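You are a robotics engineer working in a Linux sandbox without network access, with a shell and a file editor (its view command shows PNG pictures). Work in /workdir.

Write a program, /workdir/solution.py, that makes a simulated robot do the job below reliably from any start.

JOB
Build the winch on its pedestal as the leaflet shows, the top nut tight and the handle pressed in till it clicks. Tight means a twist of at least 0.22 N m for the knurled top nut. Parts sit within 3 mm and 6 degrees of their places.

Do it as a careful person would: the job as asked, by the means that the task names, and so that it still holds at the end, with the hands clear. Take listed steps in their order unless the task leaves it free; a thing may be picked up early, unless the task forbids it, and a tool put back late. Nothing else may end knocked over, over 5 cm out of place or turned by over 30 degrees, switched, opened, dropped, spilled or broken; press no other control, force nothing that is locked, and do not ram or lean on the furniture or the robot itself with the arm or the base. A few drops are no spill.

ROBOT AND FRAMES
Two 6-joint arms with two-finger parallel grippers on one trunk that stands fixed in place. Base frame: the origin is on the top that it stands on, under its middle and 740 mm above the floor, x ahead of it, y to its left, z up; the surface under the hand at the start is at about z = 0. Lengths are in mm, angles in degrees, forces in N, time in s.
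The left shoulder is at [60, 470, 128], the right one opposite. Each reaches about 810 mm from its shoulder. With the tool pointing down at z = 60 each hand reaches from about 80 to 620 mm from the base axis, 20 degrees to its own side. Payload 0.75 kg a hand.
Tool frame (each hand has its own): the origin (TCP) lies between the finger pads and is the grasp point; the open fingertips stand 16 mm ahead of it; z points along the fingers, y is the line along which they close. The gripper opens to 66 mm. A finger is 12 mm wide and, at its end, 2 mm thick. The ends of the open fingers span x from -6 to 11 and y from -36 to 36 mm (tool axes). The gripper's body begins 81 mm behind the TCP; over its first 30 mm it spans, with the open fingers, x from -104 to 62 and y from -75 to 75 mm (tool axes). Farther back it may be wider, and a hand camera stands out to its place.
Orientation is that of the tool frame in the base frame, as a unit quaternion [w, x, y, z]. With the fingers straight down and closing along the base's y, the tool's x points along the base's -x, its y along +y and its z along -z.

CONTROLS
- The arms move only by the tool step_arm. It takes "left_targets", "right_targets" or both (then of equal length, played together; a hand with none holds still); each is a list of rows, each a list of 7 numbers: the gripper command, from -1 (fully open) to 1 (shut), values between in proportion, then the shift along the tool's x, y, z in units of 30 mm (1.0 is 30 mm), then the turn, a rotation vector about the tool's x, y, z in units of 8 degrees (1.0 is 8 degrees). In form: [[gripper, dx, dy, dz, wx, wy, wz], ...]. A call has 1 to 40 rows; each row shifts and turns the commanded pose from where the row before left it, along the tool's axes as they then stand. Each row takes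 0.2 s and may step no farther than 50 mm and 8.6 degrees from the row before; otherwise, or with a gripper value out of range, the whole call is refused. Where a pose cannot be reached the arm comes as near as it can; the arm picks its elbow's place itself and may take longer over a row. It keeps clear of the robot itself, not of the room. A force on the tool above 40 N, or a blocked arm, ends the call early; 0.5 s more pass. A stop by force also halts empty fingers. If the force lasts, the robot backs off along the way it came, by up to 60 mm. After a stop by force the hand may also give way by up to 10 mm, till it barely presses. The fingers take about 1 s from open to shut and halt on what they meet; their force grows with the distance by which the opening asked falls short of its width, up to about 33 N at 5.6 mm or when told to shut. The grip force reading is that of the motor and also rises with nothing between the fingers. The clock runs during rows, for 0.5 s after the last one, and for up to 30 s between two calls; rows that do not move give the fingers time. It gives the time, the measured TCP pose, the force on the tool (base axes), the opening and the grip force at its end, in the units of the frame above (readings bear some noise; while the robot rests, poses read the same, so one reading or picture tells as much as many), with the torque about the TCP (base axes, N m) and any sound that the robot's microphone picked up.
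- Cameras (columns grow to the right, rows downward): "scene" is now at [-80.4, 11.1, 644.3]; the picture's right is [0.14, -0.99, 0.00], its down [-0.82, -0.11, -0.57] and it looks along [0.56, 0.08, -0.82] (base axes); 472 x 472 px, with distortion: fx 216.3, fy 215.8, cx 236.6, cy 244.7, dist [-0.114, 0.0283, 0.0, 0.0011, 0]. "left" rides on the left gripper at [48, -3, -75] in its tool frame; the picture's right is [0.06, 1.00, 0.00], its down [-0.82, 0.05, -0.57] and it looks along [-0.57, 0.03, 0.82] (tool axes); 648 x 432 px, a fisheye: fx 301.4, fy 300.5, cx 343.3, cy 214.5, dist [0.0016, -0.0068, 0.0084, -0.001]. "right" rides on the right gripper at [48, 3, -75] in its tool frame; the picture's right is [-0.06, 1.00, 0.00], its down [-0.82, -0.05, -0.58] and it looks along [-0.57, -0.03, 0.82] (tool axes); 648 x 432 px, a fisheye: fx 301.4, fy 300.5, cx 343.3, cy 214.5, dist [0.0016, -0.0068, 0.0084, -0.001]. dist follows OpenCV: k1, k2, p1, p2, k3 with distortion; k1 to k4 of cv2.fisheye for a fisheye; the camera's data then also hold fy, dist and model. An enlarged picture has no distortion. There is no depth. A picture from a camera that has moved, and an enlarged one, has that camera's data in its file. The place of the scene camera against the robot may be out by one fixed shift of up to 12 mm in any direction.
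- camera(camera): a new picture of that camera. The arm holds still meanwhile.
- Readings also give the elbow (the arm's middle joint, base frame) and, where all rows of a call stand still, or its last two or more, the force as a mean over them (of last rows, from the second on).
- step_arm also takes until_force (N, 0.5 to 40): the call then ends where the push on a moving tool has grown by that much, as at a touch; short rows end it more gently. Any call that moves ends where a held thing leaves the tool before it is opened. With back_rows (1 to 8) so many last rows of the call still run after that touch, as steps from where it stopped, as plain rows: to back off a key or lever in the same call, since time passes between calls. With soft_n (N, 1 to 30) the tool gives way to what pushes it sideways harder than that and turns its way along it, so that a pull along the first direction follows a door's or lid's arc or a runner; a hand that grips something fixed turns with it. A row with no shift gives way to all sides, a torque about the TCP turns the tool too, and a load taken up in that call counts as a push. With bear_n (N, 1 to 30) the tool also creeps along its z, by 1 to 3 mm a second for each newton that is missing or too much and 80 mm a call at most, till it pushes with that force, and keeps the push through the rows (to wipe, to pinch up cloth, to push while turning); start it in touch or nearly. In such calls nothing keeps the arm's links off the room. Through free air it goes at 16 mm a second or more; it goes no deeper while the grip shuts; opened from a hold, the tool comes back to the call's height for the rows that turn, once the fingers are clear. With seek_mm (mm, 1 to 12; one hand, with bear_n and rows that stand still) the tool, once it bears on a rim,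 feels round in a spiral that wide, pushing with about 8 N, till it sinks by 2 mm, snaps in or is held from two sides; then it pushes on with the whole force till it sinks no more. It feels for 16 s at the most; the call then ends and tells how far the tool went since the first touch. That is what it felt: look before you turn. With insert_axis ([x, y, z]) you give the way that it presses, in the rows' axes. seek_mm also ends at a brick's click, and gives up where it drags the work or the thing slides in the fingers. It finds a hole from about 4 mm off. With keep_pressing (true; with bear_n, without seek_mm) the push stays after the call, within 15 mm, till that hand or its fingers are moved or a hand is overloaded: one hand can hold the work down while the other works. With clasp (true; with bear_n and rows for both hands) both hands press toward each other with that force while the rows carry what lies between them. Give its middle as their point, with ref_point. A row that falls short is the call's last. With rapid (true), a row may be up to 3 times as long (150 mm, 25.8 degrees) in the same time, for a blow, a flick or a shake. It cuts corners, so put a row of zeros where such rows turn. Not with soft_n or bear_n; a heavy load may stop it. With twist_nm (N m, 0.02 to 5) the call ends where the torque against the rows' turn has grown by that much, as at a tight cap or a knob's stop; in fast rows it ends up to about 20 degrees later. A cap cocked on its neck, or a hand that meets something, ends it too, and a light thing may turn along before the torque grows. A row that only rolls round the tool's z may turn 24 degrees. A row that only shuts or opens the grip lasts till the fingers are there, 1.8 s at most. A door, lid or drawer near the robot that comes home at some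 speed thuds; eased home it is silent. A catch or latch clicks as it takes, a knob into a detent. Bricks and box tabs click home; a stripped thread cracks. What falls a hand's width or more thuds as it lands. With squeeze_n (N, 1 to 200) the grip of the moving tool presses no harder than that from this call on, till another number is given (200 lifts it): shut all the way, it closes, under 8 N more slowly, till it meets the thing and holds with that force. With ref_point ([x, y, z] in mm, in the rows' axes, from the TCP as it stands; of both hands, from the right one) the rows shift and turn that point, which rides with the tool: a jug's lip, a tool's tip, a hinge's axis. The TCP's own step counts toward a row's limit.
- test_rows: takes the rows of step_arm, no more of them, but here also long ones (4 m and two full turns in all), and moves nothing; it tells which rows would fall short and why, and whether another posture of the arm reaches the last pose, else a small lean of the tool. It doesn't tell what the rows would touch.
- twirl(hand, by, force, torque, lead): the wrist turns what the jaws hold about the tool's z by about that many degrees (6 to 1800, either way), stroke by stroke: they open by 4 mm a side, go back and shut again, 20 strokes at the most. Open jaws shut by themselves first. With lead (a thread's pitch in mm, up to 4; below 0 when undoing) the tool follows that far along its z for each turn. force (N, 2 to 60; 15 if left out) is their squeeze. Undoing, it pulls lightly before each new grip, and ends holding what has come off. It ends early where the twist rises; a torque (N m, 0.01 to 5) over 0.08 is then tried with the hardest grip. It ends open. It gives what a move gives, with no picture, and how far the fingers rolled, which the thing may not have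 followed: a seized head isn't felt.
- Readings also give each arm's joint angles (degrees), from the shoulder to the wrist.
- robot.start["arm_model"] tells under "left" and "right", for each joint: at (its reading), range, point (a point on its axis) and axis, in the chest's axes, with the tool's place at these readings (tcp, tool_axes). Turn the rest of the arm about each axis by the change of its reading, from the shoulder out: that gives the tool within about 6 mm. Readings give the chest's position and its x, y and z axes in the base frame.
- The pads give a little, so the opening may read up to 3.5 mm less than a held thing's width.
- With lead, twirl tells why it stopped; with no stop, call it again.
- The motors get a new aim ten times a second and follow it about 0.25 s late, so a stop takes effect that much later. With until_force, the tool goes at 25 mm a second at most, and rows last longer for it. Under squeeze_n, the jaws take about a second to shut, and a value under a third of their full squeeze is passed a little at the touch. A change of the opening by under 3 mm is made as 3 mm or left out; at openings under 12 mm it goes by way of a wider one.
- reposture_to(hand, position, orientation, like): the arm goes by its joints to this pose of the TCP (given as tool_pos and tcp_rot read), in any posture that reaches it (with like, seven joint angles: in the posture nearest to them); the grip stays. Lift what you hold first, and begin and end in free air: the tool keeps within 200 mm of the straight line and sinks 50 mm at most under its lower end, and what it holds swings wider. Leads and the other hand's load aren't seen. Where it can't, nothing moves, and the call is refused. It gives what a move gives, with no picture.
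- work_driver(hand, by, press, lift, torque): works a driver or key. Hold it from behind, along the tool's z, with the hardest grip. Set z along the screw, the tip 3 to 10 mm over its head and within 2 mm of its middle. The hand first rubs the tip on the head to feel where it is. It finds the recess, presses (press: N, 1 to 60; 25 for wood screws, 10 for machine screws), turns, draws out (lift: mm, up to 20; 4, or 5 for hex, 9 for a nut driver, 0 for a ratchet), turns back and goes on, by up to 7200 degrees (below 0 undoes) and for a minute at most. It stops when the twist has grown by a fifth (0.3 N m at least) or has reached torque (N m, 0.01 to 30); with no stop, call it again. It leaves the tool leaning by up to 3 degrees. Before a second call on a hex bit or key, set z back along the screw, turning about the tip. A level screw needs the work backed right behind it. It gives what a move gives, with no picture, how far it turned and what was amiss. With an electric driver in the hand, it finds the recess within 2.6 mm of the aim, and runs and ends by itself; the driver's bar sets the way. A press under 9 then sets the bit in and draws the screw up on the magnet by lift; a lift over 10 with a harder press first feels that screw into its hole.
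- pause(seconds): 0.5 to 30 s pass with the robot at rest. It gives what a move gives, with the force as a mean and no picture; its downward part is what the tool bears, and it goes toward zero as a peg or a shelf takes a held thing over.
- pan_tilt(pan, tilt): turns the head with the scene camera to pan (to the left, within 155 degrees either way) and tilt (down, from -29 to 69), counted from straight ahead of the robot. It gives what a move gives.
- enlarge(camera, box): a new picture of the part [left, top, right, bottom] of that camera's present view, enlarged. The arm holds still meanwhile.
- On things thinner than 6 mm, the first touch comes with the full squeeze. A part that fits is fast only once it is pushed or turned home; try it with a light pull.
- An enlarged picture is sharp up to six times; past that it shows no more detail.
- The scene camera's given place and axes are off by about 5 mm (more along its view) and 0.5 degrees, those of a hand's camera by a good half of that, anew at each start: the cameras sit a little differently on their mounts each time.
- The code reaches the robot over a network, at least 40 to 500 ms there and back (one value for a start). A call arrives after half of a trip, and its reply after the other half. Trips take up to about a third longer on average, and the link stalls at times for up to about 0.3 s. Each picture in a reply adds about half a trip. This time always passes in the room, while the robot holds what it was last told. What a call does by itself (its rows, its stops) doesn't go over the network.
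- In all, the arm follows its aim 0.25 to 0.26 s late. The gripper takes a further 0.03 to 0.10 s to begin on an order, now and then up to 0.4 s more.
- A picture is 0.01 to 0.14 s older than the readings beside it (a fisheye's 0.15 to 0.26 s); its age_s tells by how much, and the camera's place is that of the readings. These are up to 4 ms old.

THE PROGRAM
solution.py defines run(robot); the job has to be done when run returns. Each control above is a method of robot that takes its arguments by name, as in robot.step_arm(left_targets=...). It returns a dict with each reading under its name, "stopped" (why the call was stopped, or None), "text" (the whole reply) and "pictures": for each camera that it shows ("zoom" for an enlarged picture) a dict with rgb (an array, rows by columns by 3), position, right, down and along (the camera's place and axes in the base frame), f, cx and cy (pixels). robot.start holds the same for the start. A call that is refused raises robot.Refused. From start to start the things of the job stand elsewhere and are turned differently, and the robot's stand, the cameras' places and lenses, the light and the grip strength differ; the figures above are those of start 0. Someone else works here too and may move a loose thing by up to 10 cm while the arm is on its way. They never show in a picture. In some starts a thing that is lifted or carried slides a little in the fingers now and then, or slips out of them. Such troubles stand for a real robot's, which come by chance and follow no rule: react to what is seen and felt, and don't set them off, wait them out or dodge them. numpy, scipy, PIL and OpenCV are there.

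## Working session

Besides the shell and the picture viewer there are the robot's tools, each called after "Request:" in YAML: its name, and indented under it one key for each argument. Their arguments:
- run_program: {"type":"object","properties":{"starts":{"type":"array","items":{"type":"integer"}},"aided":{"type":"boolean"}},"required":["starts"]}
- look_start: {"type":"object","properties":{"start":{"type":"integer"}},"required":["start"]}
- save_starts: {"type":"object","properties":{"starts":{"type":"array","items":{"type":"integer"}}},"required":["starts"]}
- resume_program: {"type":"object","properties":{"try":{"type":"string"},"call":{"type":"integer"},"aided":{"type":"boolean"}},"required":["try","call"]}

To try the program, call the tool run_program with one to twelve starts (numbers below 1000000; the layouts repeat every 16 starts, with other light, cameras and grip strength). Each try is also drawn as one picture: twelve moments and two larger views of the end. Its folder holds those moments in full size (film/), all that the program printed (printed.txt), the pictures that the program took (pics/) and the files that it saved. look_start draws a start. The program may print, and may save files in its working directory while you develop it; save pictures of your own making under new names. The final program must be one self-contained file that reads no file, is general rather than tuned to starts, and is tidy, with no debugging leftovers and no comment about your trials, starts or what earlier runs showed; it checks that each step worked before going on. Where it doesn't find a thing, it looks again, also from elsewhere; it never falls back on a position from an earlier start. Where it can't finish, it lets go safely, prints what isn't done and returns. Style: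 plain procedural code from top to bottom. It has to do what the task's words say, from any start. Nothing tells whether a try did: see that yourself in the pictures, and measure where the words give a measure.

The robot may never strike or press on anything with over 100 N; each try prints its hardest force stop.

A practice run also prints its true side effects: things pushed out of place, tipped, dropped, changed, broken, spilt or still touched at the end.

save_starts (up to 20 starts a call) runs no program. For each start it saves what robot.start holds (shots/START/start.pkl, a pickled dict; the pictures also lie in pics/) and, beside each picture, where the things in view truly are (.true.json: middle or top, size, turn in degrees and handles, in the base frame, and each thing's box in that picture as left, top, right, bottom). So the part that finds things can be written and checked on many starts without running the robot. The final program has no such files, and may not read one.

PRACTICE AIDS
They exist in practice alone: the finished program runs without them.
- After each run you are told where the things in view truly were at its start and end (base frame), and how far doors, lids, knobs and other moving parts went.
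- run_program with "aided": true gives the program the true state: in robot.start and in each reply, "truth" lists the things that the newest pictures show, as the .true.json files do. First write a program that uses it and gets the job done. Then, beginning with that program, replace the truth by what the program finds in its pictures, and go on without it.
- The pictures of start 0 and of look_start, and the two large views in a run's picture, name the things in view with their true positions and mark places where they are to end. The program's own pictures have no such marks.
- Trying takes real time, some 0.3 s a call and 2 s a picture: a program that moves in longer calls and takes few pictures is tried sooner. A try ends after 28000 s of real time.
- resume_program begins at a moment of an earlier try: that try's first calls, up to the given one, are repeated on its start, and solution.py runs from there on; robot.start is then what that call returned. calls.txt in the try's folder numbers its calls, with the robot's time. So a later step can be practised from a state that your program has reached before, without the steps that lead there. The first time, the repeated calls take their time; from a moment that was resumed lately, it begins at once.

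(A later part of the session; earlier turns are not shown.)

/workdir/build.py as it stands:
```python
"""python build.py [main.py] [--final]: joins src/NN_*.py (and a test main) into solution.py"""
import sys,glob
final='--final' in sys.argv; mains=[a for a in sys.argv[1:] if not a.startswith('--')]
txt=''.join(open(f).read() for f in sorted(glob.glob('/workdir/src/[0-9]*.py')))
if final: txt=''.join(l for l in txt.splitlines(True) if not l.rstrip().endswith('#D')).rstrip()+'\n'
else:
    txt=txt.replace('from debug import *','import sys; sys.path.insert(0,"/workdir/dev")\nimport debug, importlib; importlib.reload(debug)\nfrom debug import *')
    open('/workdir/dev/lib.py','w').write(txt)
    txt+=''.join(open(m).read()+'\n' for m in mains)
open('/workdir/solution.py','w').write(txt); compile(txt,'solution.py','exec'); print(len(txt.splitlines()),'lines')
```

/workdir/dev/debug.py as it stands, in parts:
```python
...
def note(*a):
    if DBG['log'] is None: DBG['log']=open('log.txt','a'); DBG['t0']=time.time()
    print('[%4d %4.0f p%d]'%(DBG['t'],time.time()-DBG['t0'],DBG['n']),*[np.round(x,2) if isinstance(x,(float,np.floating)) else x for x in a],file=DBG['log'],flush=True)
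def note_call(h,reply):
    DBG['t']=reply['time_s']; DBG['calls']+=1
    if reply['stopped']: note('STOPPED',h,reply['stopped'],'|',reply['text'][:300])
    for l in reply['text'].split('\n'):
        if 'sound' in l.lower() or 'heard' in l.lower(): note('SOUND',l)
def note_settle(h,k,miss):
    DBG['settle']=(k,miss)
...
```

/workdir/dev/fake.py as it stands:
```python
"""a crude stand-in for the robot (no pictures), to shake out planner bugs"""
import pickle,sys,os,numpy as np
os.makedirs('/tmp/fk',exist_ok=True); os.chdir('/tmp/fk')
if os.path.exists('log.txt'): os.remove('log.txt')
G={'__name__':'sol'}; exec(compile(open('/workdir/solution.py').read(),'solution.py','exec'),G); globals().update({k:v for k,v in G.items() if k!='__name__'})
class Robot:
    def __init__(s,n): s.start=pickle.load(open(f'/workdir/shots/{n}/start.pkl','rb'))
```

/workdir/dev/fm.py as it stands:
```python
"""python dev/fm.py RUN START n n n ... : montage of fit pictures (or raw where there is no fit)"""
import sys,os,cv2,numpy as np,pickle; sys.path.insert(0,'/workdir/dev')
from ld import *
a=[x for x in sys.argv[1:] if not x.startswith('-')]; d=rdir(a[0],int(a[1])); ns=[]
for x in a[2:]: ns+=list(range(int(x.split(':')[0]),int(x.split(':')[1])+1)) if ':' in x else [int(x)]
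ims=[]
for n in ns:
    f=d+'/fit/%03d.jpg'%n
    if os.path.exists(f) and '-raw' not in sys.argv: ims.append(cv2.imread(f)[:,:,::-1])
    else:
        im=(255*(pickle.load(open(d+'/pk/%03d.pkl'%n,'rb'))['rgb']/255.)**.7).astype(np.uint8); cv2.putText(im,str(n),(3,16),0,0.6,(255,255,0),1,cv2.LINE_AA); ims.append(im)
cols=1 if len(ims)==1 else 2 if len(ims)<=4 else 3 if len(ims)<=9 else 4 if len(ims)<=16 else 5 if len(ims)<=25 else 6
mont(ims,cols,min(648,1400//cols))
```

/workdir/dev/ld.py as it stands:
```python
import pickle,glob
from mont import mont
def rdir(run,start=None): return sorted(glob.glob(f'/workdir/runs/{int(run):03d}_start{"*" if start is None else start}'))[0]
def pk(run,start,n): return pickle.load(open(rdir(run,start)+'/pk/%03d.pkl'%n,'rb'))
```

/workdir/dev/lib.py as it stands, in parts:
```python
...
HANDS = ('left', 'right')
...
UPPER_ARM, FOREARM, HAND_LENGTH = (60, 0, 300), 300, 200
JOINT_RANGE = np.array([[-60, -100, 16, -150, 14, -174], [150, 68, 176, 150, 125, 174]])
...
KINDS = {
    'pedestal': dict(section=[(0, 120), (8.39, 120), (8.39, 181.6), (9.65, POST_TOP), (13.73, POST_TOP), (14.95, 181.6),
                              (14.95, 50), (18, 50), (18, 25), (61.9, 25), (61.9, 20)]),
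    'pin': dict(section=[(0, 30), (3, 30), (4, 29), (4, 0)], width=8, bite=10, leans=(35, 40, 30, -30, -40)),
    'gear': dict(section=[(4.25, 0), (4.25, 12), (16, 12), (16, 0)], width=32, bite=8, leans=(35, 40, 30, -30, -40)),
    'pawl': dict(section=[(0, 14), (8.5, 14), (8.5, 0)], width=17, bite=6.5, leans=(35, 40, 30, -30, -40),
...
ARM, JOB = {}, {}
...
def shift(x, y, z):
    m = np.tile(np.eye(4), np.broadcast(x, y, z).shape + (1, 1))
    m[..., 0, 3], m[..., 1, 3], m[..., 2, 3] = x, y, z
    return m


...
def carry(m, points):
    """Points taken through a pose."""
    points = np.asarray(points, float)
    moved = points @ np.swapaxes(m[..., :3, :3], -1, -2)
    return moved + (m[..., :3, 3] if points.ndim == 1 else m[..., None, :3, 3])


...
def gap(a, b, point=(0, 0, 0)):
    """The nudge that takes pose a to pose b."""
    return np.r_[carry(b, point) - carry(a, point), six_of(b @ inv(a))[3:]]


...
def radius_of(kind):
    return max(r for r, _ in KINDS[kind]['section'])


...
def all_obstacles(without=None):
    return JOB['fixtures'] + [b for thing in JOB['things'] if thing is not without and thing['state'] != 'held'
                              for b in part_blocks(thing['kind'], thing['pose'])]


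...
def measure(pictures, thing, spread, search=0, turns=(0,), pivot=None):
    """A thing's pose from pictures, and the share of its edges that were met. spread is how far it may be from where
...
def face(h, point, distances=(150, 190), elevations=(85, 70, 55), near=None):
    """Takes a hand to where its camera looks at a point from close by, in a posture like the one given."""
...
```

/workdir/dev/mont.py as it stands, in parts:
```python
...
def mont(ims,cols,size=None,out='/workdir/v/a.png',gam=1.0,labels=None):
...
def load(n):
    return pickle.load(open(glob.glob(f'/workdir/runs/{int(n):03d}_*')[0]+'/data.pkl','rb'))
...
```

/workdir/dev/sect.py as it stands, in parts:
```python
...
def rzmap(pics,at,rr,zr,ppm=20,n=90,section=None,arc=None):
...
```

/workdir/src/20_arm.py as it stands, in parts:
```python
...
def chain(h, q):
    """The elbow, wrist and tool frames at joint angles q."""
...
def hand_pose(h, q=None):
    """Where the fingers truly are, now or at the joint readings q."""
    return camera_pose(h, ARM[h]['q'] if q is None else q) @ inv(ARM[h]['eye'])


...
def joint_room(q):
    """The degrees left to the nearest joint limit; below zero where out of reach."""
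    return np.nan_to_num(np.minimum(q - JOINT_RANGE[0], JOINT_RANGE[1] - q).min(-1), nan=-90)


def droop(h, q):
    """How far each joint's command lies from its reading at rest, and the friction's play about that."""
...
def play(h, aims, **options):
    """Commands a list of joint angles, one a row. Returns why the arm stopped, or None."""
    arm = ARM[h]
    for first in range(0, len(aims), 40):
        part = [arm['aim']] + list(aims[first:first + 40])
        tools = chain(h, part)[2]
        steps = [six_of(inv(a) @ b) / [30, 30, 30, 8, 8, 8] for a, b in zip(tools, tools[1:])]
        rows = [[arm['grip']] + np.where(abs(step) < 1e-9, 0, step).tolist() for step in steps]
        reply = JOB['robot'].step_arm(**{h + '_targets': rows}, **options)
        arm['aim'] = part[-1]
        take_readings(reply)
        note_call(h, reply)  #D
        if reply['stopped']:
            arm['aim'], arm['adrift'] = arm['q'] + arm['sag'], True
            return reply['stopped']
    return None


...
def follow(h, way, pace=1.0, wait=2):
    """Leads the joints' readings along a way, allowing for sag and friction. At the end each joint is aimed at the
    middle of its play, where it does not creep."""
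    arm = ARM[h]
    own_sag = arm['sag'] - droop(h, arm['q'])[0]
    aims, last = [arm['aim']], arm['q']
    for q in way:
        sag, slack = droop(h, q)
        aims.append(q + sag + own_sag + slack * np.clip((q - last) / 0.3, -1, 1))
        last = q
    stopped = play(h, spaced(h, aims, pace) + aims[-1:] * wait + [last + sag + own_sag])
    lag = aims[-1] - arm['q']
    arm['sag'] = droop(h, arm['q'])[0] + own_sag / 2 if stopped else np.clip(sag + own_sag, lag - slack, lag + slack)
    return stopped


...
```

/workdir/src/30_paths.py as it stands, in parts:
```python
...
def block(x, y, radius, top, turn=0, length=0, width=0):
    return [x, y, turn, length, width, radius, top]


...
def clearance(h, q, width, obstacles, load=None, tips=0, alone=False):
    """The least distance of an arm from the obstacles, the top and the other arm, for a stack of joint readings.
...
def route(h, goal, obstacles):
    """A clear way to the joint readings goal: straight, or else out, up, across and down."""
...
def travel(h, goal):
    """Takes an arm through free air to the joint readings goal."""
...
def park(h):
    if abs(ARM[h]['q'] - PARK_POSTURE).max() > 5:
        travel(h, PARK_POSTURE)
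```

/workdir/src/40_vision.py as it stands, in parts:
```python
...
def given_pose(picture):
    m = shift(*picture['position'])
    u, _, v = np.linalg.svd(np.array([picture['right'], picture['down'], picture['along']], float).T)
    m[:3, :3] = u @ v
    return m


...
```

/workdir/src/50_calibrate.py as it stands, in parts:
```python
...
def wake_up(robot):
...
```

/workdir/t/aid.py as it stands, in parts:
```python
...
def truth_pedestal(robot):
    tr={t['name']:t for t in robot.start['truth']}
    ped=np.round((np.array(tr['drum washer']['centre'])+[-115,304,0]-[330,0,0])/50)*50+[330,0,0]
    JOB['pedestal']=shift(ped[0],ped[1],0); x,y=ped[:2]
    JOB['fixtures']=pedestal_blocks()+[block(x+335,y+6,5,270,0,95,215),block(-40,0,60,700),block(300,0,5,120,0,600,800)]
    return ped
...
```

```bash
cd /workdir && cut -c1-170 runs/017_start2/log.txt | grep -v sight | awk 'NR%4==0 || !/ arm /' | tail -30; python -c "
import pickle; print([(k,n) for k,a,n in pickle.load(open('runs/017_start2/L.pkl','rb'))])"
```

```text
[  12    0 p3] fingers left [ 2.11  2.26 -1.89  0.07 -0.07 -0.04] 0.92
[  28    7 p6] arm left [ 1.4   0.08 -0.5  -2.83 -1.13 -0.65 -1.47  0.54 -2.09 -2.48  2.47  0.88  0.63 -0.23  0.11] 0.55
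[  54   16 p10] arm left [ 1.24 -0.01 -0.47 -2.87 -1.19 -0.81 -3.66  0.04 -2.12 -2.49  0.09  1.27  0.29 -0.22  0.15] 0.84
[  76   24 p14] arm left [ 1.2   0.01 -0.49 -2.86 -1.19 -0.85 -3.92 -0.17 -2.02 -2.14 -0.08  1.74  0.26 -0.24  0.12] 1.13
[  87   28 p17] fingers right [ 0.22  3.9  -0.71 -0.14  0.02 -0.07] 0.91
[ 104   35 p20] arm right [-0.47 -0.38  0.35  1.85 -0.15  2.75  1.95 -1.91  0.24 -2.46 -1.1   1.93 -0.12 -0.44  0.33] 0.96
[ 129   45 p24] arm right [-0.51 -0.38  0.07  1.82  0.1   2.65  1.36 -1.49 -1.29 -2.81 -0.58  3.54 -0.04 -0.48  0.3 ] 1.4
[ 156   54 p28] arm right [-0.59 -0.33  0.1   1.82  0.09  2.62  0.88 -1.13 -0.75 -2.53 -0.65  3.76 -0.03 -0.51  0.26] 1.46
[ 226   81 p42] cage (25, 20, 30) the left camera cannot get a look
[ 353  124 p66] head (88, 80) the left camera cannot get a look
[('pin', 28), ('pin', 29), ('pin', 30), ('gear', 31), ('gear', 32), ('gear', 33), ('pawl', 34), ('pawl', 35), ('pawl', 36), ('washer', 37), ('washer', 38), ('washer', 39), ('cage', 40), ('cage', 41), ('spacer', 42), ('spacer', 43), ('spacer', 44), ('drum', 45), ('drum', 46), ('drum', 47), ('ring', 48), ('ring', 49), ('ring', 50), ('flat jaw', 51), ('flat jaw', 52), ('flat jaw', 53), ('feeder', 54), ('feeder', 55), ('feeder', 56), ('deep jaw', 57), ('deep jaw', 58), ('deep jaw', 59), ('spindle', 60), ('spindle', 61), ('spindle', 62), ('nut', 63), ('nut', 64), ('nut', 65), ('head', 66), ('head', 67), ('grip', 68), ('grip', 69), ('grip', 70), ('post', 71), ('post', 72), ('post', 73), ('handle', 74), ('handle', 75), ('handle', 76)]
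```

```bash
cd /workdir && cat > /tmp/s7.py <<'E'
import sys; sys.path.insert(0,'/workdir/dev')
from lib import *; from ld import *
last={}
for n in range(77):
    p=pk(17,2,n)
    for t in p.get('truth',[]):
        if t['name'] in('flat jaw','roller cage') and t['centre'][0]<200:
            if last.get(t['name'],[0])[0]!=t['centre']: print(n,p['camera'],t['name'],t['centre'],t['yaw'],'previous seen',last.get(t['name']),p['pose'][:3,3])
            last[t['name']]=(t['centre'],n)
E
python /tmp/s7.py; python dev/fm.py 17 2 -raw 40:59
```

```text
0 left roller cage [139.0, -280.0, 12.0] -128.0 previous seen None [189.86 455.54 368.5 ]
0 left flat jaw [146.0, 311.0, 8.0] 63.0 previous seen None [189.86 455.54 368.5 ]
51 left flat jaw [102.0, 269.0, 8.0] 63.0 previous seen ([146.0, 311.0, 8.0], 50) [139.32 307.71 208.68]
56 right roller cage [126.0, -307.0, 12.0] -143.0 previous seen ([139.0, -280.0, 12.0], 55) [ 195.22 -261.05   84.59]
57 left roller cage [139.0, -303.0, 12.0] -140.0 previous seen ([126.0, -307.0, 12.0], 56) [580.67 292.01 222.55]
```

View /workdir/v/a.png

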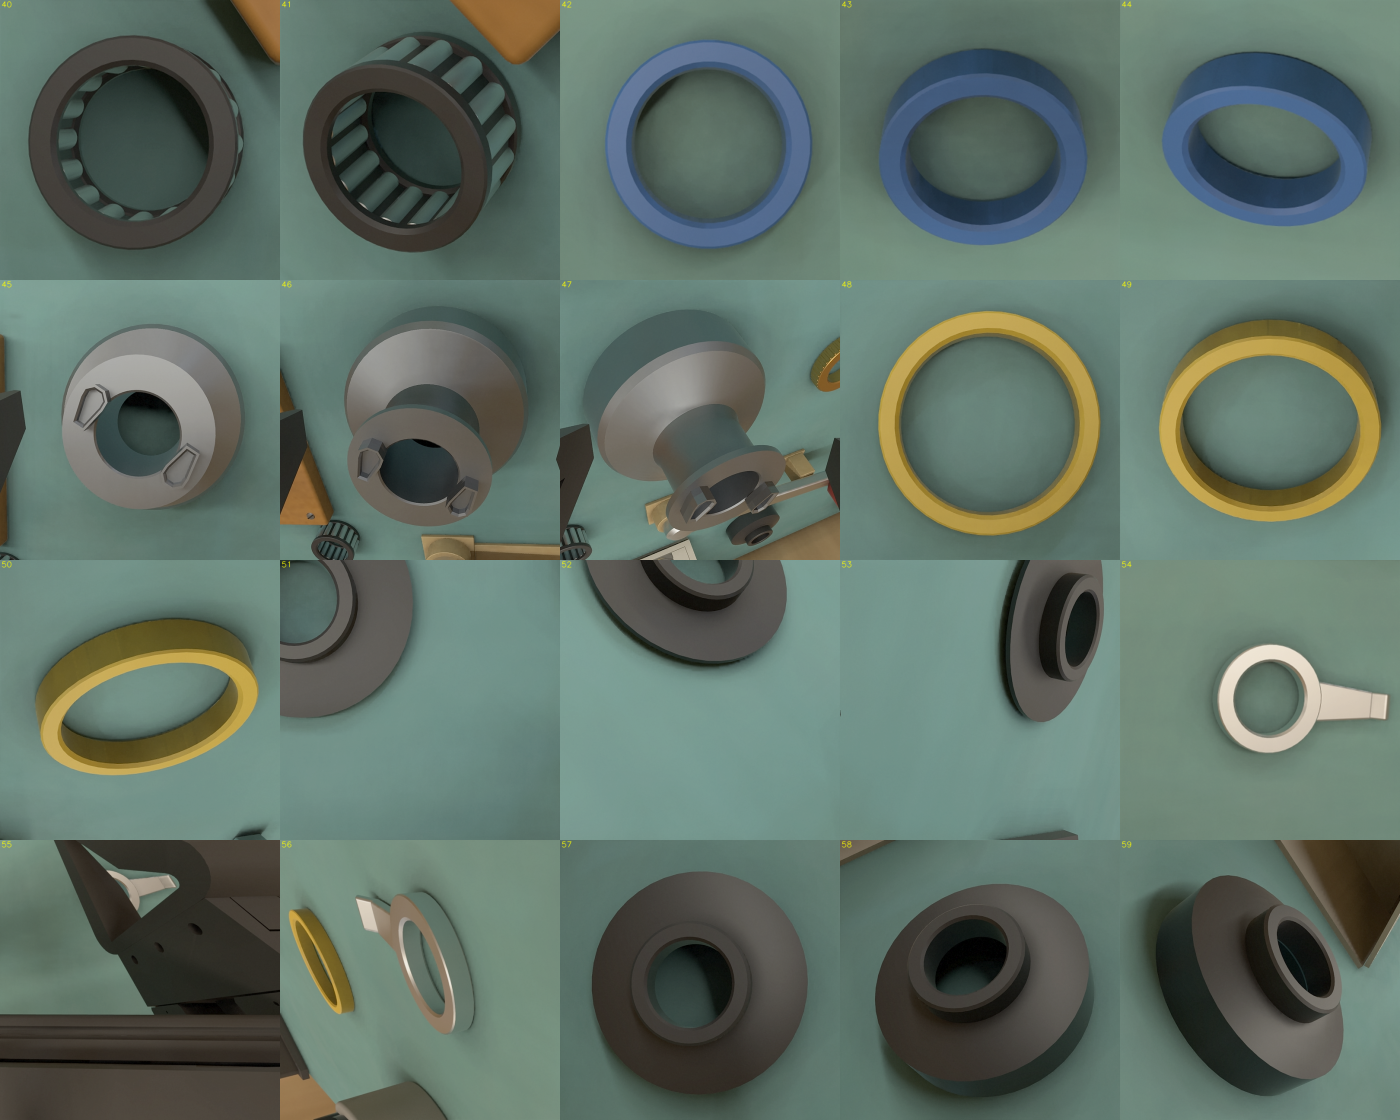

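```bash
cd /workdir && cat > /tmp/s8.py <<'E'
exec(open('/workdir/dev/fake.py').read())
from ld import *
A,J,_=pickle.load(open(rdir(17,2)+'/state.pkl','rb')); JOB.update(J); ARM.update(A)
for n in (54,55,56):
    p=pk(17,2,n); h=p['camera']; print(n,h,p['q'],joint_room(p['q']),hand_pose(h,p['q'])[:3,3],clearance(h,p['q'],66,all_obstacles(),alone=True), gap(p['pose'],given_pose(p)))
at=[t for t in JOB['things'] if t['kind']=='feeder'][0]['pose']
ARM['right']['q']=pk(17,2,54)['q']
import types
def tr(h,q): print('goal',q,clearance(h,q,66,all_obstacles())); w=np.array(route(h,q,all_obstacles())); print(np.c_[w,hand_pose(h,w)[:,:3,3],clearance(h,w,66,all_obstacles())][::4]); ARM[h]['q']=q
G['travel']=tr
for el in ((55,50),(25,20,30)): G['face']('right',carry(at,(0,0,6.3)),(130+53*1.5,160+53*1.5),el)
E
python /tmp/s8.py; grep -n "" runs/017_start2/calls.txt | sed -n 108,135p | tr '\n' ';'
```

```text
54 right [ 60.07 -10.35 101.84  41.11  91.8   46.69] 33.20403699040398 [  91.94 -147.49  277.89] [100.2] [ 0.18  0.36 -0.58  1.16 -2.34  2.75]
55 right [ 62.57  11.77 120.91  50.77  77.52  54.67] 47.48423884569408 [  59.38 -140.6    87.66] [62.55] [-1.24 -0.87 -0.42  2.01 -1.59  3.48]
56 right [ 41.12  -8.62 157.99  76.8   45.64 136.09] 18.007269768864944 [ 130.25 -224.33   38.92] [-6.35] [-0.72  0.55  1.01 -0.19 -2.83  4.13]
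goal [ 42.73  16.09 116.43  62.37  76.75  42.17] [45.65]
[[  58.62   -8.15  103.06   42.88   90.54   46.32   99.77 -140.22  264.34  101.77]
 [  52.85    0.67  107.92   49.97   85.53   44.81  133.25 -118.85  208.05   83.98]
 [  47.07    9.48  112.78   57.06   80.51   43.3   167.97 -110.37  148.56   48.11]]
goal [ 73.72 -17.35 146.82  29.85  20.78 -28.92] [49.95]
[[  43.77   14.98  117.44   61.29   74.89   39.8   187.02 -113.99   98.86   49.23]
 [  47.9    10.52  121.5    56.95   67.43   30.32  167.22 -120.44   87.09   56.95]
 [  52.03    6.06  125.55   52.62   59.96   20.84  151.73 -128.83   77.34   49.06]
 [  56.16    1.6   129.6    48.28   52.5    11.36  140.13 -137.9    70.16   38.31]
 [  60.29   -2.86  133.65   43.94   45.04    1.89  131.7  -146.63   65.94   33.12]
 [  64.42   -7.32  137.71   39.61   37.57   -7.59  125.44 -154.25   64.96   32.62]
 [  68.55  -11.78  141.76   35.27   30.11  -17.07  120.22 -160.39   67.31   36.58]
 [  72.68  -16.23  145.81   30.93   22.65  -26.55  114.85 -165.02   72.92   46.57]]
108:108 259.3 s step_arm;109:109 259.6 s enlarge;110:110 262.9 s step_arm;111:111 263.2 s enlarge;112:112 266.2 s step_arm;113:113 266.5 s enlarge;114:114 268.7 s step_arm;115:115 273.4 s step_arm;116:116 273.7 s enlarge;117:117 277.3 s step_arm;118:118 277.6 s enlarge;119:119 281.2 s step_arm;120:120 281.6 s enlarge;121:121 287.1 s step_arm;122:122 290.8 s step_arm;123:123 291.1 s enlarge;124:124 294.1 s step_arm;125:125 294.4 s enlarge;126:126 299.8 s step_arm;127:127 300.1 s enlarge;128:128 307.4 s step_arm;129:129 311.3 s step_arm;130:130 311.7 s enlarge;131:131 314.6 s step_arm;132:132 314.9 s enlarge;133:133 318.9 s step_arm;134:134 319.2 s enlarge;135:135 325.6 s step_arm;
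```

```bash
cd /workdir && cat >> t/aid.py <<'E'
def quick_start(robot,path):
    """no calibration: take it from an earlier run of the same start"""
    wake_up(robot); truth_pedestal(robot); JOB['base']=dict(kind='pedestal',pose=JOB['pedestal'],state='built')
    for h in HANDS: park(h)
    A,J,_=pickle.load(open(path,'rb')); JOB.update(J,robot=robot)
    for h in HANDS: ARM[h].update({k:A[h][k] for k in('errors','knowledge','sightings','eye','eye_doubt','mount')})
E
python - <<'E'
s=open('/workdir/dev/debug.py').read()
s=s.replace("""    for l in reply['text'].split('\\n'):
        if 'sound' in l.lower() or 'heard' in l.lower(): note('SOUND',l)""","""    for l in reply['text'].split('\\n'):
        if l and not l.startswith(('time_s','left_','right_','chest ','head pan')): note('TEXT',l[:400])""")
open('/workdir/dev/debug.py','w').write(s)
E
cat > t/m5.py <<'E'
def run(robot):
    quick_start(robot,'/workdir/runs/017_start2/state.pkl'); h='right'
    at=[t for t in JOB['things'] if t['kind']=='feeder'][0]['pose']
    for el in ((88,80),(55,50)):
        face(h,carry(at,(0,0,6.3)),(130+53*1.5,160+53*1.5),el); note(ARM[h]['q'],ARM[h]['aim'])
    park(h); note(ARM[h]['q'],ARM[h]['aim'])
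E
python build.py t/aid.py t/m5.py
```

```text
1343 lines
```

Request:
run_program:
  starts: [2]
  aided: true

```text
start 2: the program ran to its end; ended at 17 s after 7 calls; force stops 0; side effects: none; picture: runs/018_start2/film.png
truly, at the start (base frame, mm): gear pin middle [319.0, -367.0, 15.0], turned 167.0 degrees; gear middle [540.0, -288.0, 6.0], turned -173.0 degrees; gear pin middle [545.0, 47.0, 15.0], turned -89.0 degrees; gear middle [507.0, -121.0, 6.0], turned -17.0 degrees; pawl middle [272.0, -248.0, 7.0], turned 91.0 degrees; pawl middle [344.0, -246.0, 7.0], turned 6.0 degrees; pawl middle [334.0, -152.0, 7.0], turned -161.0 degrees; pawl middle [250.0, -204.0, 7.0], turned -159.0 degrees; drum washer middle [445.0, -354.0, 15.0], turned -90.0 degrees; roller cage middle [441.0, 31.0, 12.0], turned -104.0 degrees; roller cage middle [139.0, -280.0, 12.0], turned -128.0 degrees; spacer middle [267.0, -442.0, 5.0], turned -159.0 degrees; drum middle [299.0, 147.0, 50.0], turned 152.0 degrees; deep jaw middle [610.0, 273.0, 17.0], turned 4.0 degrees; stripper ring middle [88.0, 103.0, 5.0], turned 174.0 degrees; flat jaw middle [146.0, 311.0, 8.0], turned 63.0 degrees
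truly, at the end (base frame, mm): gear pin middle [319.0, -367.0, 15.0], turned 167.0 degrees; gear middle [540.0, -288.0, 6.0], turned -173.0 degrees; gear pin middle [545.0, 47.0, 15.0], turned -89.0 degrees; gear middle [507.0, -121.0, 6.0], turned -17.0 degrees; pawl middle [272.0, -248.0, 7.0], turned 91.0 degrees; pawl middle [344.0, -246.0, 7.0], turned 6.0 degrees; pawl middle [334.0, -152.0, 7.0], turned -161.0 degrees; pawl middle [250.0, -204.0, 7.0], turned -159.0 degrees; drum washer middle [445.0, -354.0, 15.0], turned -90.0 degrees; roller cage middle [441.0, 31.0, 12.0], turned -104.0 degrees; roller cage middle [139.0, -280.0, 12.0], turned -128.0 degrees; spacer middle [267.0, -442.0, 5.0], turned -159.0 degrees; drum middle [299.0, 147.0, 50.0], turned 152.0 degrees; deep jaw middle [610.0, 273.0, 17.0], turned 4.0 degrees; stripper ring middle [88.0, 103.0, 5.0], turned 174.0 degrees; flat jaw middle [146.0, 311.0, 8.0], turned 63.0 degrees
```

```bash
cd /workdir && cat runs/018_start2/log.txt; python - <<'E'
import sys; sys.path.insert(0,'/workdir/dev')
from lib import *; from ld import *
for n in (42,43,44,53,54,55,56,60,61,62): p=pk(17,2,n); print(n,p['camera'],p['q'],p['cx'],p['cy'])
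E
```

```text
[   3    0 p0] TEXT left joints allow a turn about the tool's z of: [170.0, -170.0]
[   6    1 p0] TEXT right joints allow a turn about the tool's z of: [170.0, -170.0]
[  10    2 p0] TEXT right joints allow a turn about the tool's z of: [120.0, -220.0]
[  10    2 p0] [ 63.24  10.03 101.83  30.45  74.41  47.91] [ 63.1    8.85 101.61  30.64  74.06  47.88]
[  13    2 p0] TEXT right joints allow a turn about the tool's z of: [140.0, -200.0]
[  13    2 p0] [ 78.34  -6.18 121.59  10.28  50.56  30.75] [ 78.56  -6.88 121.13  10.43  50.35  30.95]
[  17    3 p0] TEXT right joints allow a turn about the tool's z of: [170.0, -170.0]
[  17    3 p0] [  5.66 -35.63 108.78  -0.04  99.73   0.48] [  5.22 -35.44 107.83   0.16  99.65  -0.03]
42 right [ -8.39  -8.71 131.44  16.2   76.59  27.08] 363.5 605.1
43 right [ 13.01 -35.85 151.36  -3.46  57.21   6.88] 326.0 631.3
44 right [ 41.24 -44.83 157.87 -15.63  65.32  33.82] 416.8 181.6
53 left [  9.65  14.24 124.34  37.31  91.66 112.72] 380.2 527.4
54 right [ 60.07 -10.35 101.84  41.11  91.8   46.69] 457.2 51.5
55 right [ 62.57  11.77 120.91  50.77  77.52  54.67] -5.0 -5.0
56 right [ 41.12  -8.62 157.99  76.8   45.64 136.09] 798.6 985.2
60 right [ 32.26  26.69  48.86  -5.44 103.83 -73.05] -11.1 828.8
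61 right [ 31.82  13.83  88.51   8.44  81.19 -48.42] 654.0 339.8
62 right [ 20.89  15.29 100.35  31.32  73.09 -54.68] 512.5 154.5
```

```bash
cd /workdir && sed -i "s/'chest ','head pan')/'chest ','head pan','left joints allow','right joints allow')/" dev/debug.py && cat > t/m5.py <<'E'
def run(robot):
    quick_start(robot,'/workdir/runs/017_start2/state.pkl'); h='right'
    at=[t for t in JOB['things'] if t['kind']=='spacer'][0]['pose']
    travel(h,np.array([13.01,-35.85,151.36,-3.46,57.21,6.88])); note(ARM[h]['q'],ARM[h]['aim'])
    step=robot.step_arm
    class R:
        def step_arm(s,**k):
            r=robot.test_rows(**k); note('TEST',len(k['right_targets']),r['text'],list(r.keys()))
            r=robot.step_arm(**k); return r
        def reposture_to(s,**k): return robot.reposture_to(**k)
    JOB['robot']=R()
    r=radius_of('spacer')+4
    face(h,carry(at,(0,0,7)),(130+r*1.5,160+r*1.5),(25,20,30)); note(ARM[h]['q'],ARM[h]['aim'],ARM[h]['tool'][:3,3],chain(h,ARM[h]['aim'])[2][:3,3])
    park(h); note(ARM[h]['q'],ARM[h]['aim'])
E
python build.py t/aid.py t/m5.py
```

```text
1351 lines
```

Request:
run_program:
  starts: [2]
  aided: true

```text
start 2: the program ran to its end; ended at 14 s after 9 calls; force stops 0; side effects: none; picture: runs/019_start2/film.png
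truly, at the start (base frame, mm): gear pin middle [319.0, -367.0, 15.0], turned 167.0 degrees; gear middle [540.0, -288.0, 6.0], turned -173.0 degrees; gear pin middle [545.0, 47.0, 15.0], turned -89.0 degrees; gear middle [507.0, -121.0, 6.0], turned -17.0 degrees; pawl middle [272.0, -248.0, 7.0], turned 91.0 degrees; pawl middle [344.0, -246.0, 7.0], turned 6.0 degrees; pawl middle [334.0, -152.0, 7.0], turned -161.0 degrees; pawl middle [250.0, -204.0, 7.0], turned -159.0 degrees; drum washer middle [445.0, -354.0, 15.0], turned -90.0 degrees; roller cage middle [441.0, 31.0, 12.0], turned -104.0 degrees; roller cage middle [139.0, -280.0, 12.0], turned -128.0 degrees; spacer middle [267.0, -442.0, 5.0], turned -159.0 degrees; drum middle [299.0, 147.0, 50.0], turned 152.0 degrees; deep jaw middle [610.0, 273.0, 17.0], turned 4.0 degrees; stripper ring middle [88.0, 103.0, 5.0], turned 174.0 degrees; flat jaw middle [146.0, 311.0, 8.0], turned 63.0 degrees
truly, at the end (base frame, mm): gear middle [540.0, -288.0, 6.0], turned -173.0 degrees; gear pin middle [545.0, 47.0, 15.0], turned -89.0 degrees; gear middle [507.0, -121.0, 6.0], turned -17.0 degrees; pawl middle [272.0, -248.0, 7.0], turned 91.0 degrees; pawl middle [334.0, -152.0, 7.0], turned -161.0 degrees; pawl middle [250.0, -204.0, 7.0], turned -159.0 degrees; drum washer middle [445.0, -354.0, 15.0], turned -90.0 degrees; roller cage middle [441.0, 31.0, 12.0], turned -104.0 degrees; roller cage middle [139.0, -280.0, 12.0], turned -128.0 degrees; spacer middle [267.0, -442.0, 5.0], turned -159.0 degrees; drum middle [299.0, 147.0, 50.0], turned 152.0 degrees; deep jaw middle [610.0, 273.0, 17.0], turned 4.0 degrees; stripper ring middle [88.0, 103.0, 5.0], turned 174.0 degrees; flat jaw middle [146.0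, 311.0, 8.0], turned 63.0 degrees; feeder arm middle [134.0, -49.0, 5.0], turned 173.0 degrees; spindle middle [445.0, -195.0, 65.0], turned -90.0 degrees
```

```bash
cd /workdir && cat runs/019_start2/log.txt
```

```text
[   9    0 p0] [ 13.02 -36.24 151.62  -3.3   57.45   6.92] [ 13.01 -36.62 151.34  -3.46  57.18   6.88]
[   9    0 p0] TEST 11 right hand would fall short: row 3, 4, 5 (row 3: the arm would meet the robot's body; short by 6.0 mm and 2.0 degrees; no clear posture reaches the last pose from here; it does with the tool turned by [-22.0, 12.0, -17.0] degrees about the base axes) ['stopped', 'text', 'right hand would fall short', 'truth', 'pictures']
[  11    1 p0] TEXT right hand out of reach, approached as far as the arm can: row 3 (row 3: the arm would meet the robot's body; short by 5.0 mm and 2.0 degrees)
[  11    1 p0] [ 40.03 -45.02 158.06 -15.24  64.91  32.61] [ 88.29 -59.34 167.99 -36.16  79.3   78.62] [ 179.4 -431.9   71.1] [ 177.14 -432.26   74.46]
[  11    1 p0] TEST 10 every row is in reach ['stopped', 'text', 'every row is in reach', 'truth', 'pictures']
[  14    1 p0] [ 18.83 -22.49 106.31 -11.44 112.97  20.8 ] [ 53.26 -49.51 117.89 -20.92 114.39  46.01]
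```

```bash
cd /workdir && python - <<'E'
s=open('src/20_arm.py').read()
s=s.replace('''    """The degrees left to the nearest joint limit; below zero where out of reach."""
    return np.nan_to_num(np.minimum(q - JOINT_RANGE[0], JOINT_RANGE[1] - q).min(-1), nan=-90)
''','''    """The degrees left to the nearest joint limit, or till the wrist is over the shoulder; below zero out of reach."""
    lift, bend = np.radians(q[..., 1]), np.radians(q[..., 2])
    outward = UPPER_ARM[0] * np.cos(lift) + UPPER_ARM[2] * np.sin(lift) + FOREARM * np.sin(lift + bend)
    room = np.minimum(q - JOINT_RANGE[0], JOINT_RANGE[1] - q).min(-1)
    return np.nan_to_num(np.minimum(room, (outward - 70) / 4), nan=-90)
''')
s=s.replace("    own_sag = arm['sag'] - droop(h, arm['q'])[0]\n","    own_sag = np.clip(arm['sag'] - droop(h, arm['q'])[0], -1.5, 1.5)\n")
s=s.replace("""        if reply['stopped']:
            arm['aim'], arm['adrift'] = arm['q'] + arm['sag'], True
            return reply['stopped']
""","""        if reply['stopped'] or 'out of reach' in reply['text']:
            arm['aim'], arm['adrift'] = arm['q'] + arm['sag'], True
            return reply['stopped'] or 'out of reach'
""")
open('src/20_arm.py','w').write(s)
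s=open('t/aid.py').read()
s=s.replace("block(-40,0,60,700),","block(-40,0,60,700),block(60,470,90,170),block(60,-470,90,170),")
s=s.replace("JOB.update(J,robot=robot)\n    for h in HANDS: ARM[h].update(","JOB.update(J,robot=robot); JOB['fixtures']+=[block(60,470,90,170),block(60,-470,90,170)]\n    for h in HANDS: ARM[h].update(")
open('t/aid.py','w').write(s)
E
python dev/fm.py 17 2 -raw 60:76 29 30 32
```

```text
(no output)
```

View /workdir/v/a.png

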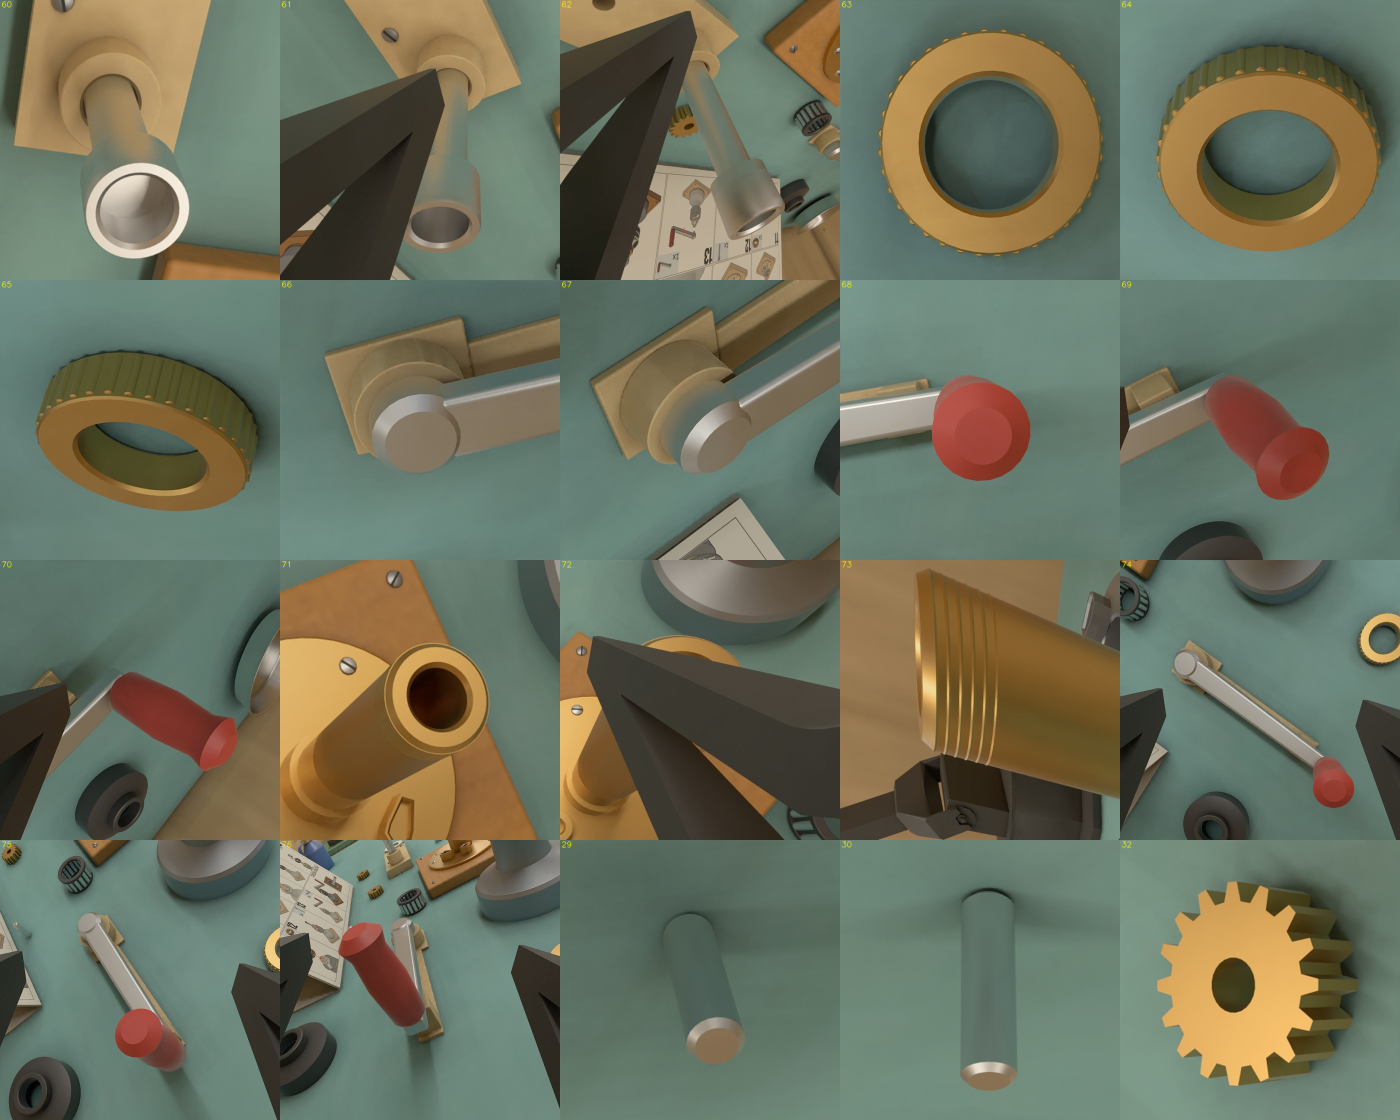

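```bash
cd /workdir && python build.py t/aid.py t/m5.py && cat > /tmp/s9.py <<'E'
import sys,os; sys.path.insert(0,'/workdir/dev'); os.makedirs('/tmp/fk',exist_ok=True); os.chdir('/tmp/fk'); os.system('rm -rf fit log.txt')
from sect import *; from ld import *
A,J,_=pickle.load(open(rdir(17,2)+'/state.pkl','rb')); JOB.update(J); ARM.update(A); JOB['things']=[]
L=pickle.load(open(rdir(17,2)+'/L.pkl','rb')); ims=[]; lab=[]
for kind,ns,rr,zr,ppm in eval(sys.argv[1]):
    at=[a for k,a,n in L if k==kind][0]
    if kind=='flat jaw': at=shift(102,269,0)
    ps=[]
    for n in ns:
        p=dict(pk(17,2,n)); t=dict(kind=kind,pose=at,state='loose')
        got,share=measure([p],t,[4,4,.3,.01,.01,5 if kind in('feeder','drum','gear') else .01],5); print(kind,n,gap(at,got),share)
        p['pose']=at@inv(got)@p['pose']; ps.append(p)
    ims.append(rzmap(ps,at,rr,zr,ppm,60,section=KINDS[kind]['section'])); lab.append(kind)
mont(ims,int(sys.argv[2]),labels=lab)
E
python /tmp/s9.py "[('cage',[41],(13,24),(-2,27),20),('spacer',[43,44],(13,24),(-2,12),30),('ring',[49,50],(20,30),(-2,12),30),('nut',[64,65],(13,27),(-2,14),24),('pin',[29,30],(0,7),(-2,33),18),('gear',[32,33],(2,18),(-2,14),20),('feeder',[56],(13,26),(-2,12),26),('spindle',[60,61],(5,15),(96,125),20)]" 4
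```

```text
1354 lines
cage 41 [ 0.98 -1.48  0.08 -0.   -0.   -0.  ] 0.764102564102564
spacer 43 [-0.31  0.13 -0.04  0.    0.    0.  ] 0.4021164021164021
spacer 44 [-1.46  1.11 -0.02  0.   -0.    0.  ] 0.34574468085106386
ring 49 [ 0.59  2.65 -0.02  0.    0.    0.  ] 0.4429530201342282
ring 50 [ 0.65  4.76 -0.05  0.    0.    0.  ] 0.36619718309859156
nut 64 [ 2.03  0.05  0.03 -0.   -0.   -0.  ] 0.56
nut 65 [ 1.63  0.39  0.   -0.   -0.    0.  ] 0.6159420289855072
pin 29 [ 1.28  0.48 -0.   -0.    0.    0.  ] 0.504424778761062
pin 30 [ 0.72  0.62 -0.    0.    0.    0.  ] 0.5294117647058824
gear 32 [ 0.04  0.38 -0.   -0.   -0.    0.26] 0.7352941176470589
gear 33 [ 1.19  2.76  0.02 -0.    0.    0.15] 0.8602941176470589
feeder 56 [ 0.92 -4.96 -0.09 -0.   -0.    1.17] 0.4444444444444444
spindle 60 [ 0.19  0.83 -0.01  0.   -0.    0.  ] 0.4218181818181818
spindle 61 [-1.12 -0.23 -0.01 -0.   -0.    0.  ] 0.48663101604278075
```

View /workdir/v/a.png

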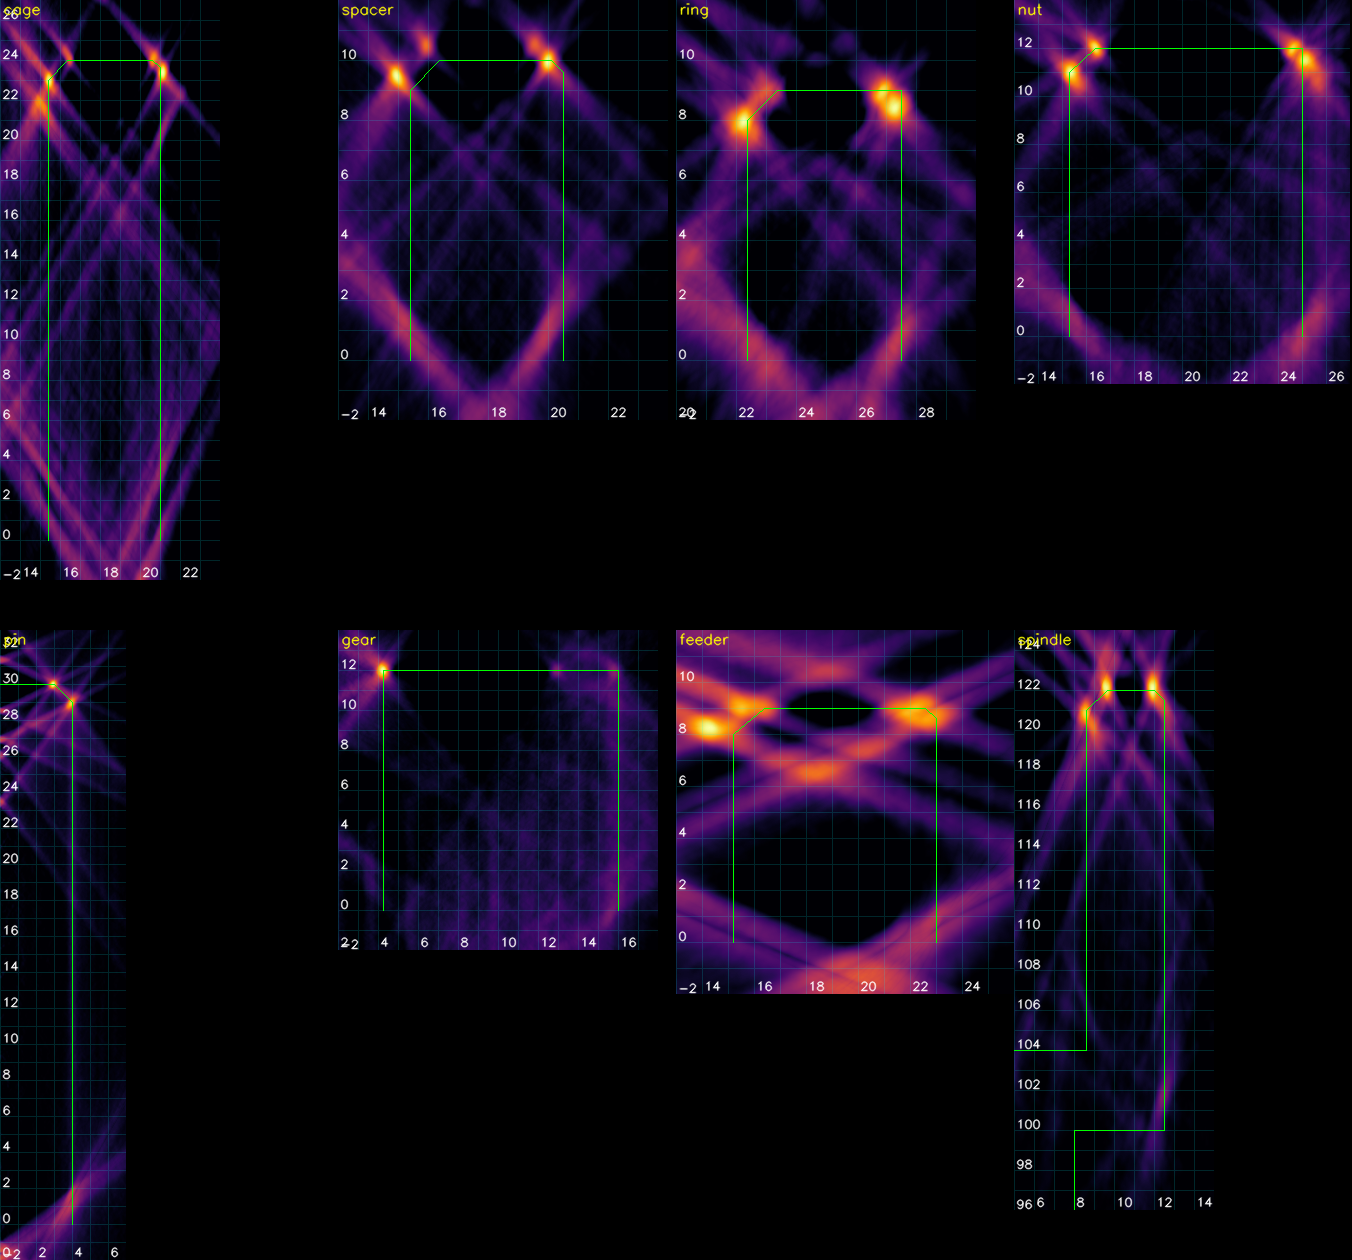

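```bash
cd /workdir && python /tmp/s9.py "[('deep jaw',[57,58,59],(12,45),(-2,36),18),('flat jaw',[51,52,53],(12,45),(-2,17),18),('drum',[45,46,47],(18,62),(-2,101),9)]" 3
```

```text
deep jaw 57 [ 1.54 -2.08  0.02 -0.    0.    0.  ] 0.7192307692307692
deep jaw 58 [ 1.31 -2.71  0.05 -0.    0.   -0.  ] 0.5214285714285715
deep jaw 59 [ 1.83 -3.84  0.06  0.   -0.   -0.  ] 0.3360995850622407
flat jaw 51 [ 1.62  0.75 -0.02 -0.    0.    0.  ] 0.9528301886792453
flat jaw 52 [ 2.46  0.45 -0.02  0.   -0.    0.  ] 0.6324786324786325
flat jaw 53 [ 5.36  1.2  -0.08 -0.   -0.    0.  ] 0.45918367346938777
drum 45 [ 0.58  0.28  0.01 -0.   -0.   -0.14] 0.5369565217391304
drum 46 [ 0.85  0.93 -0.   -0.   -0.   -0.14] 0.45918367346938777
drum 47 [-0.49  0.03  0.    0.   -0.    0.04] 0.4862204724409449
```

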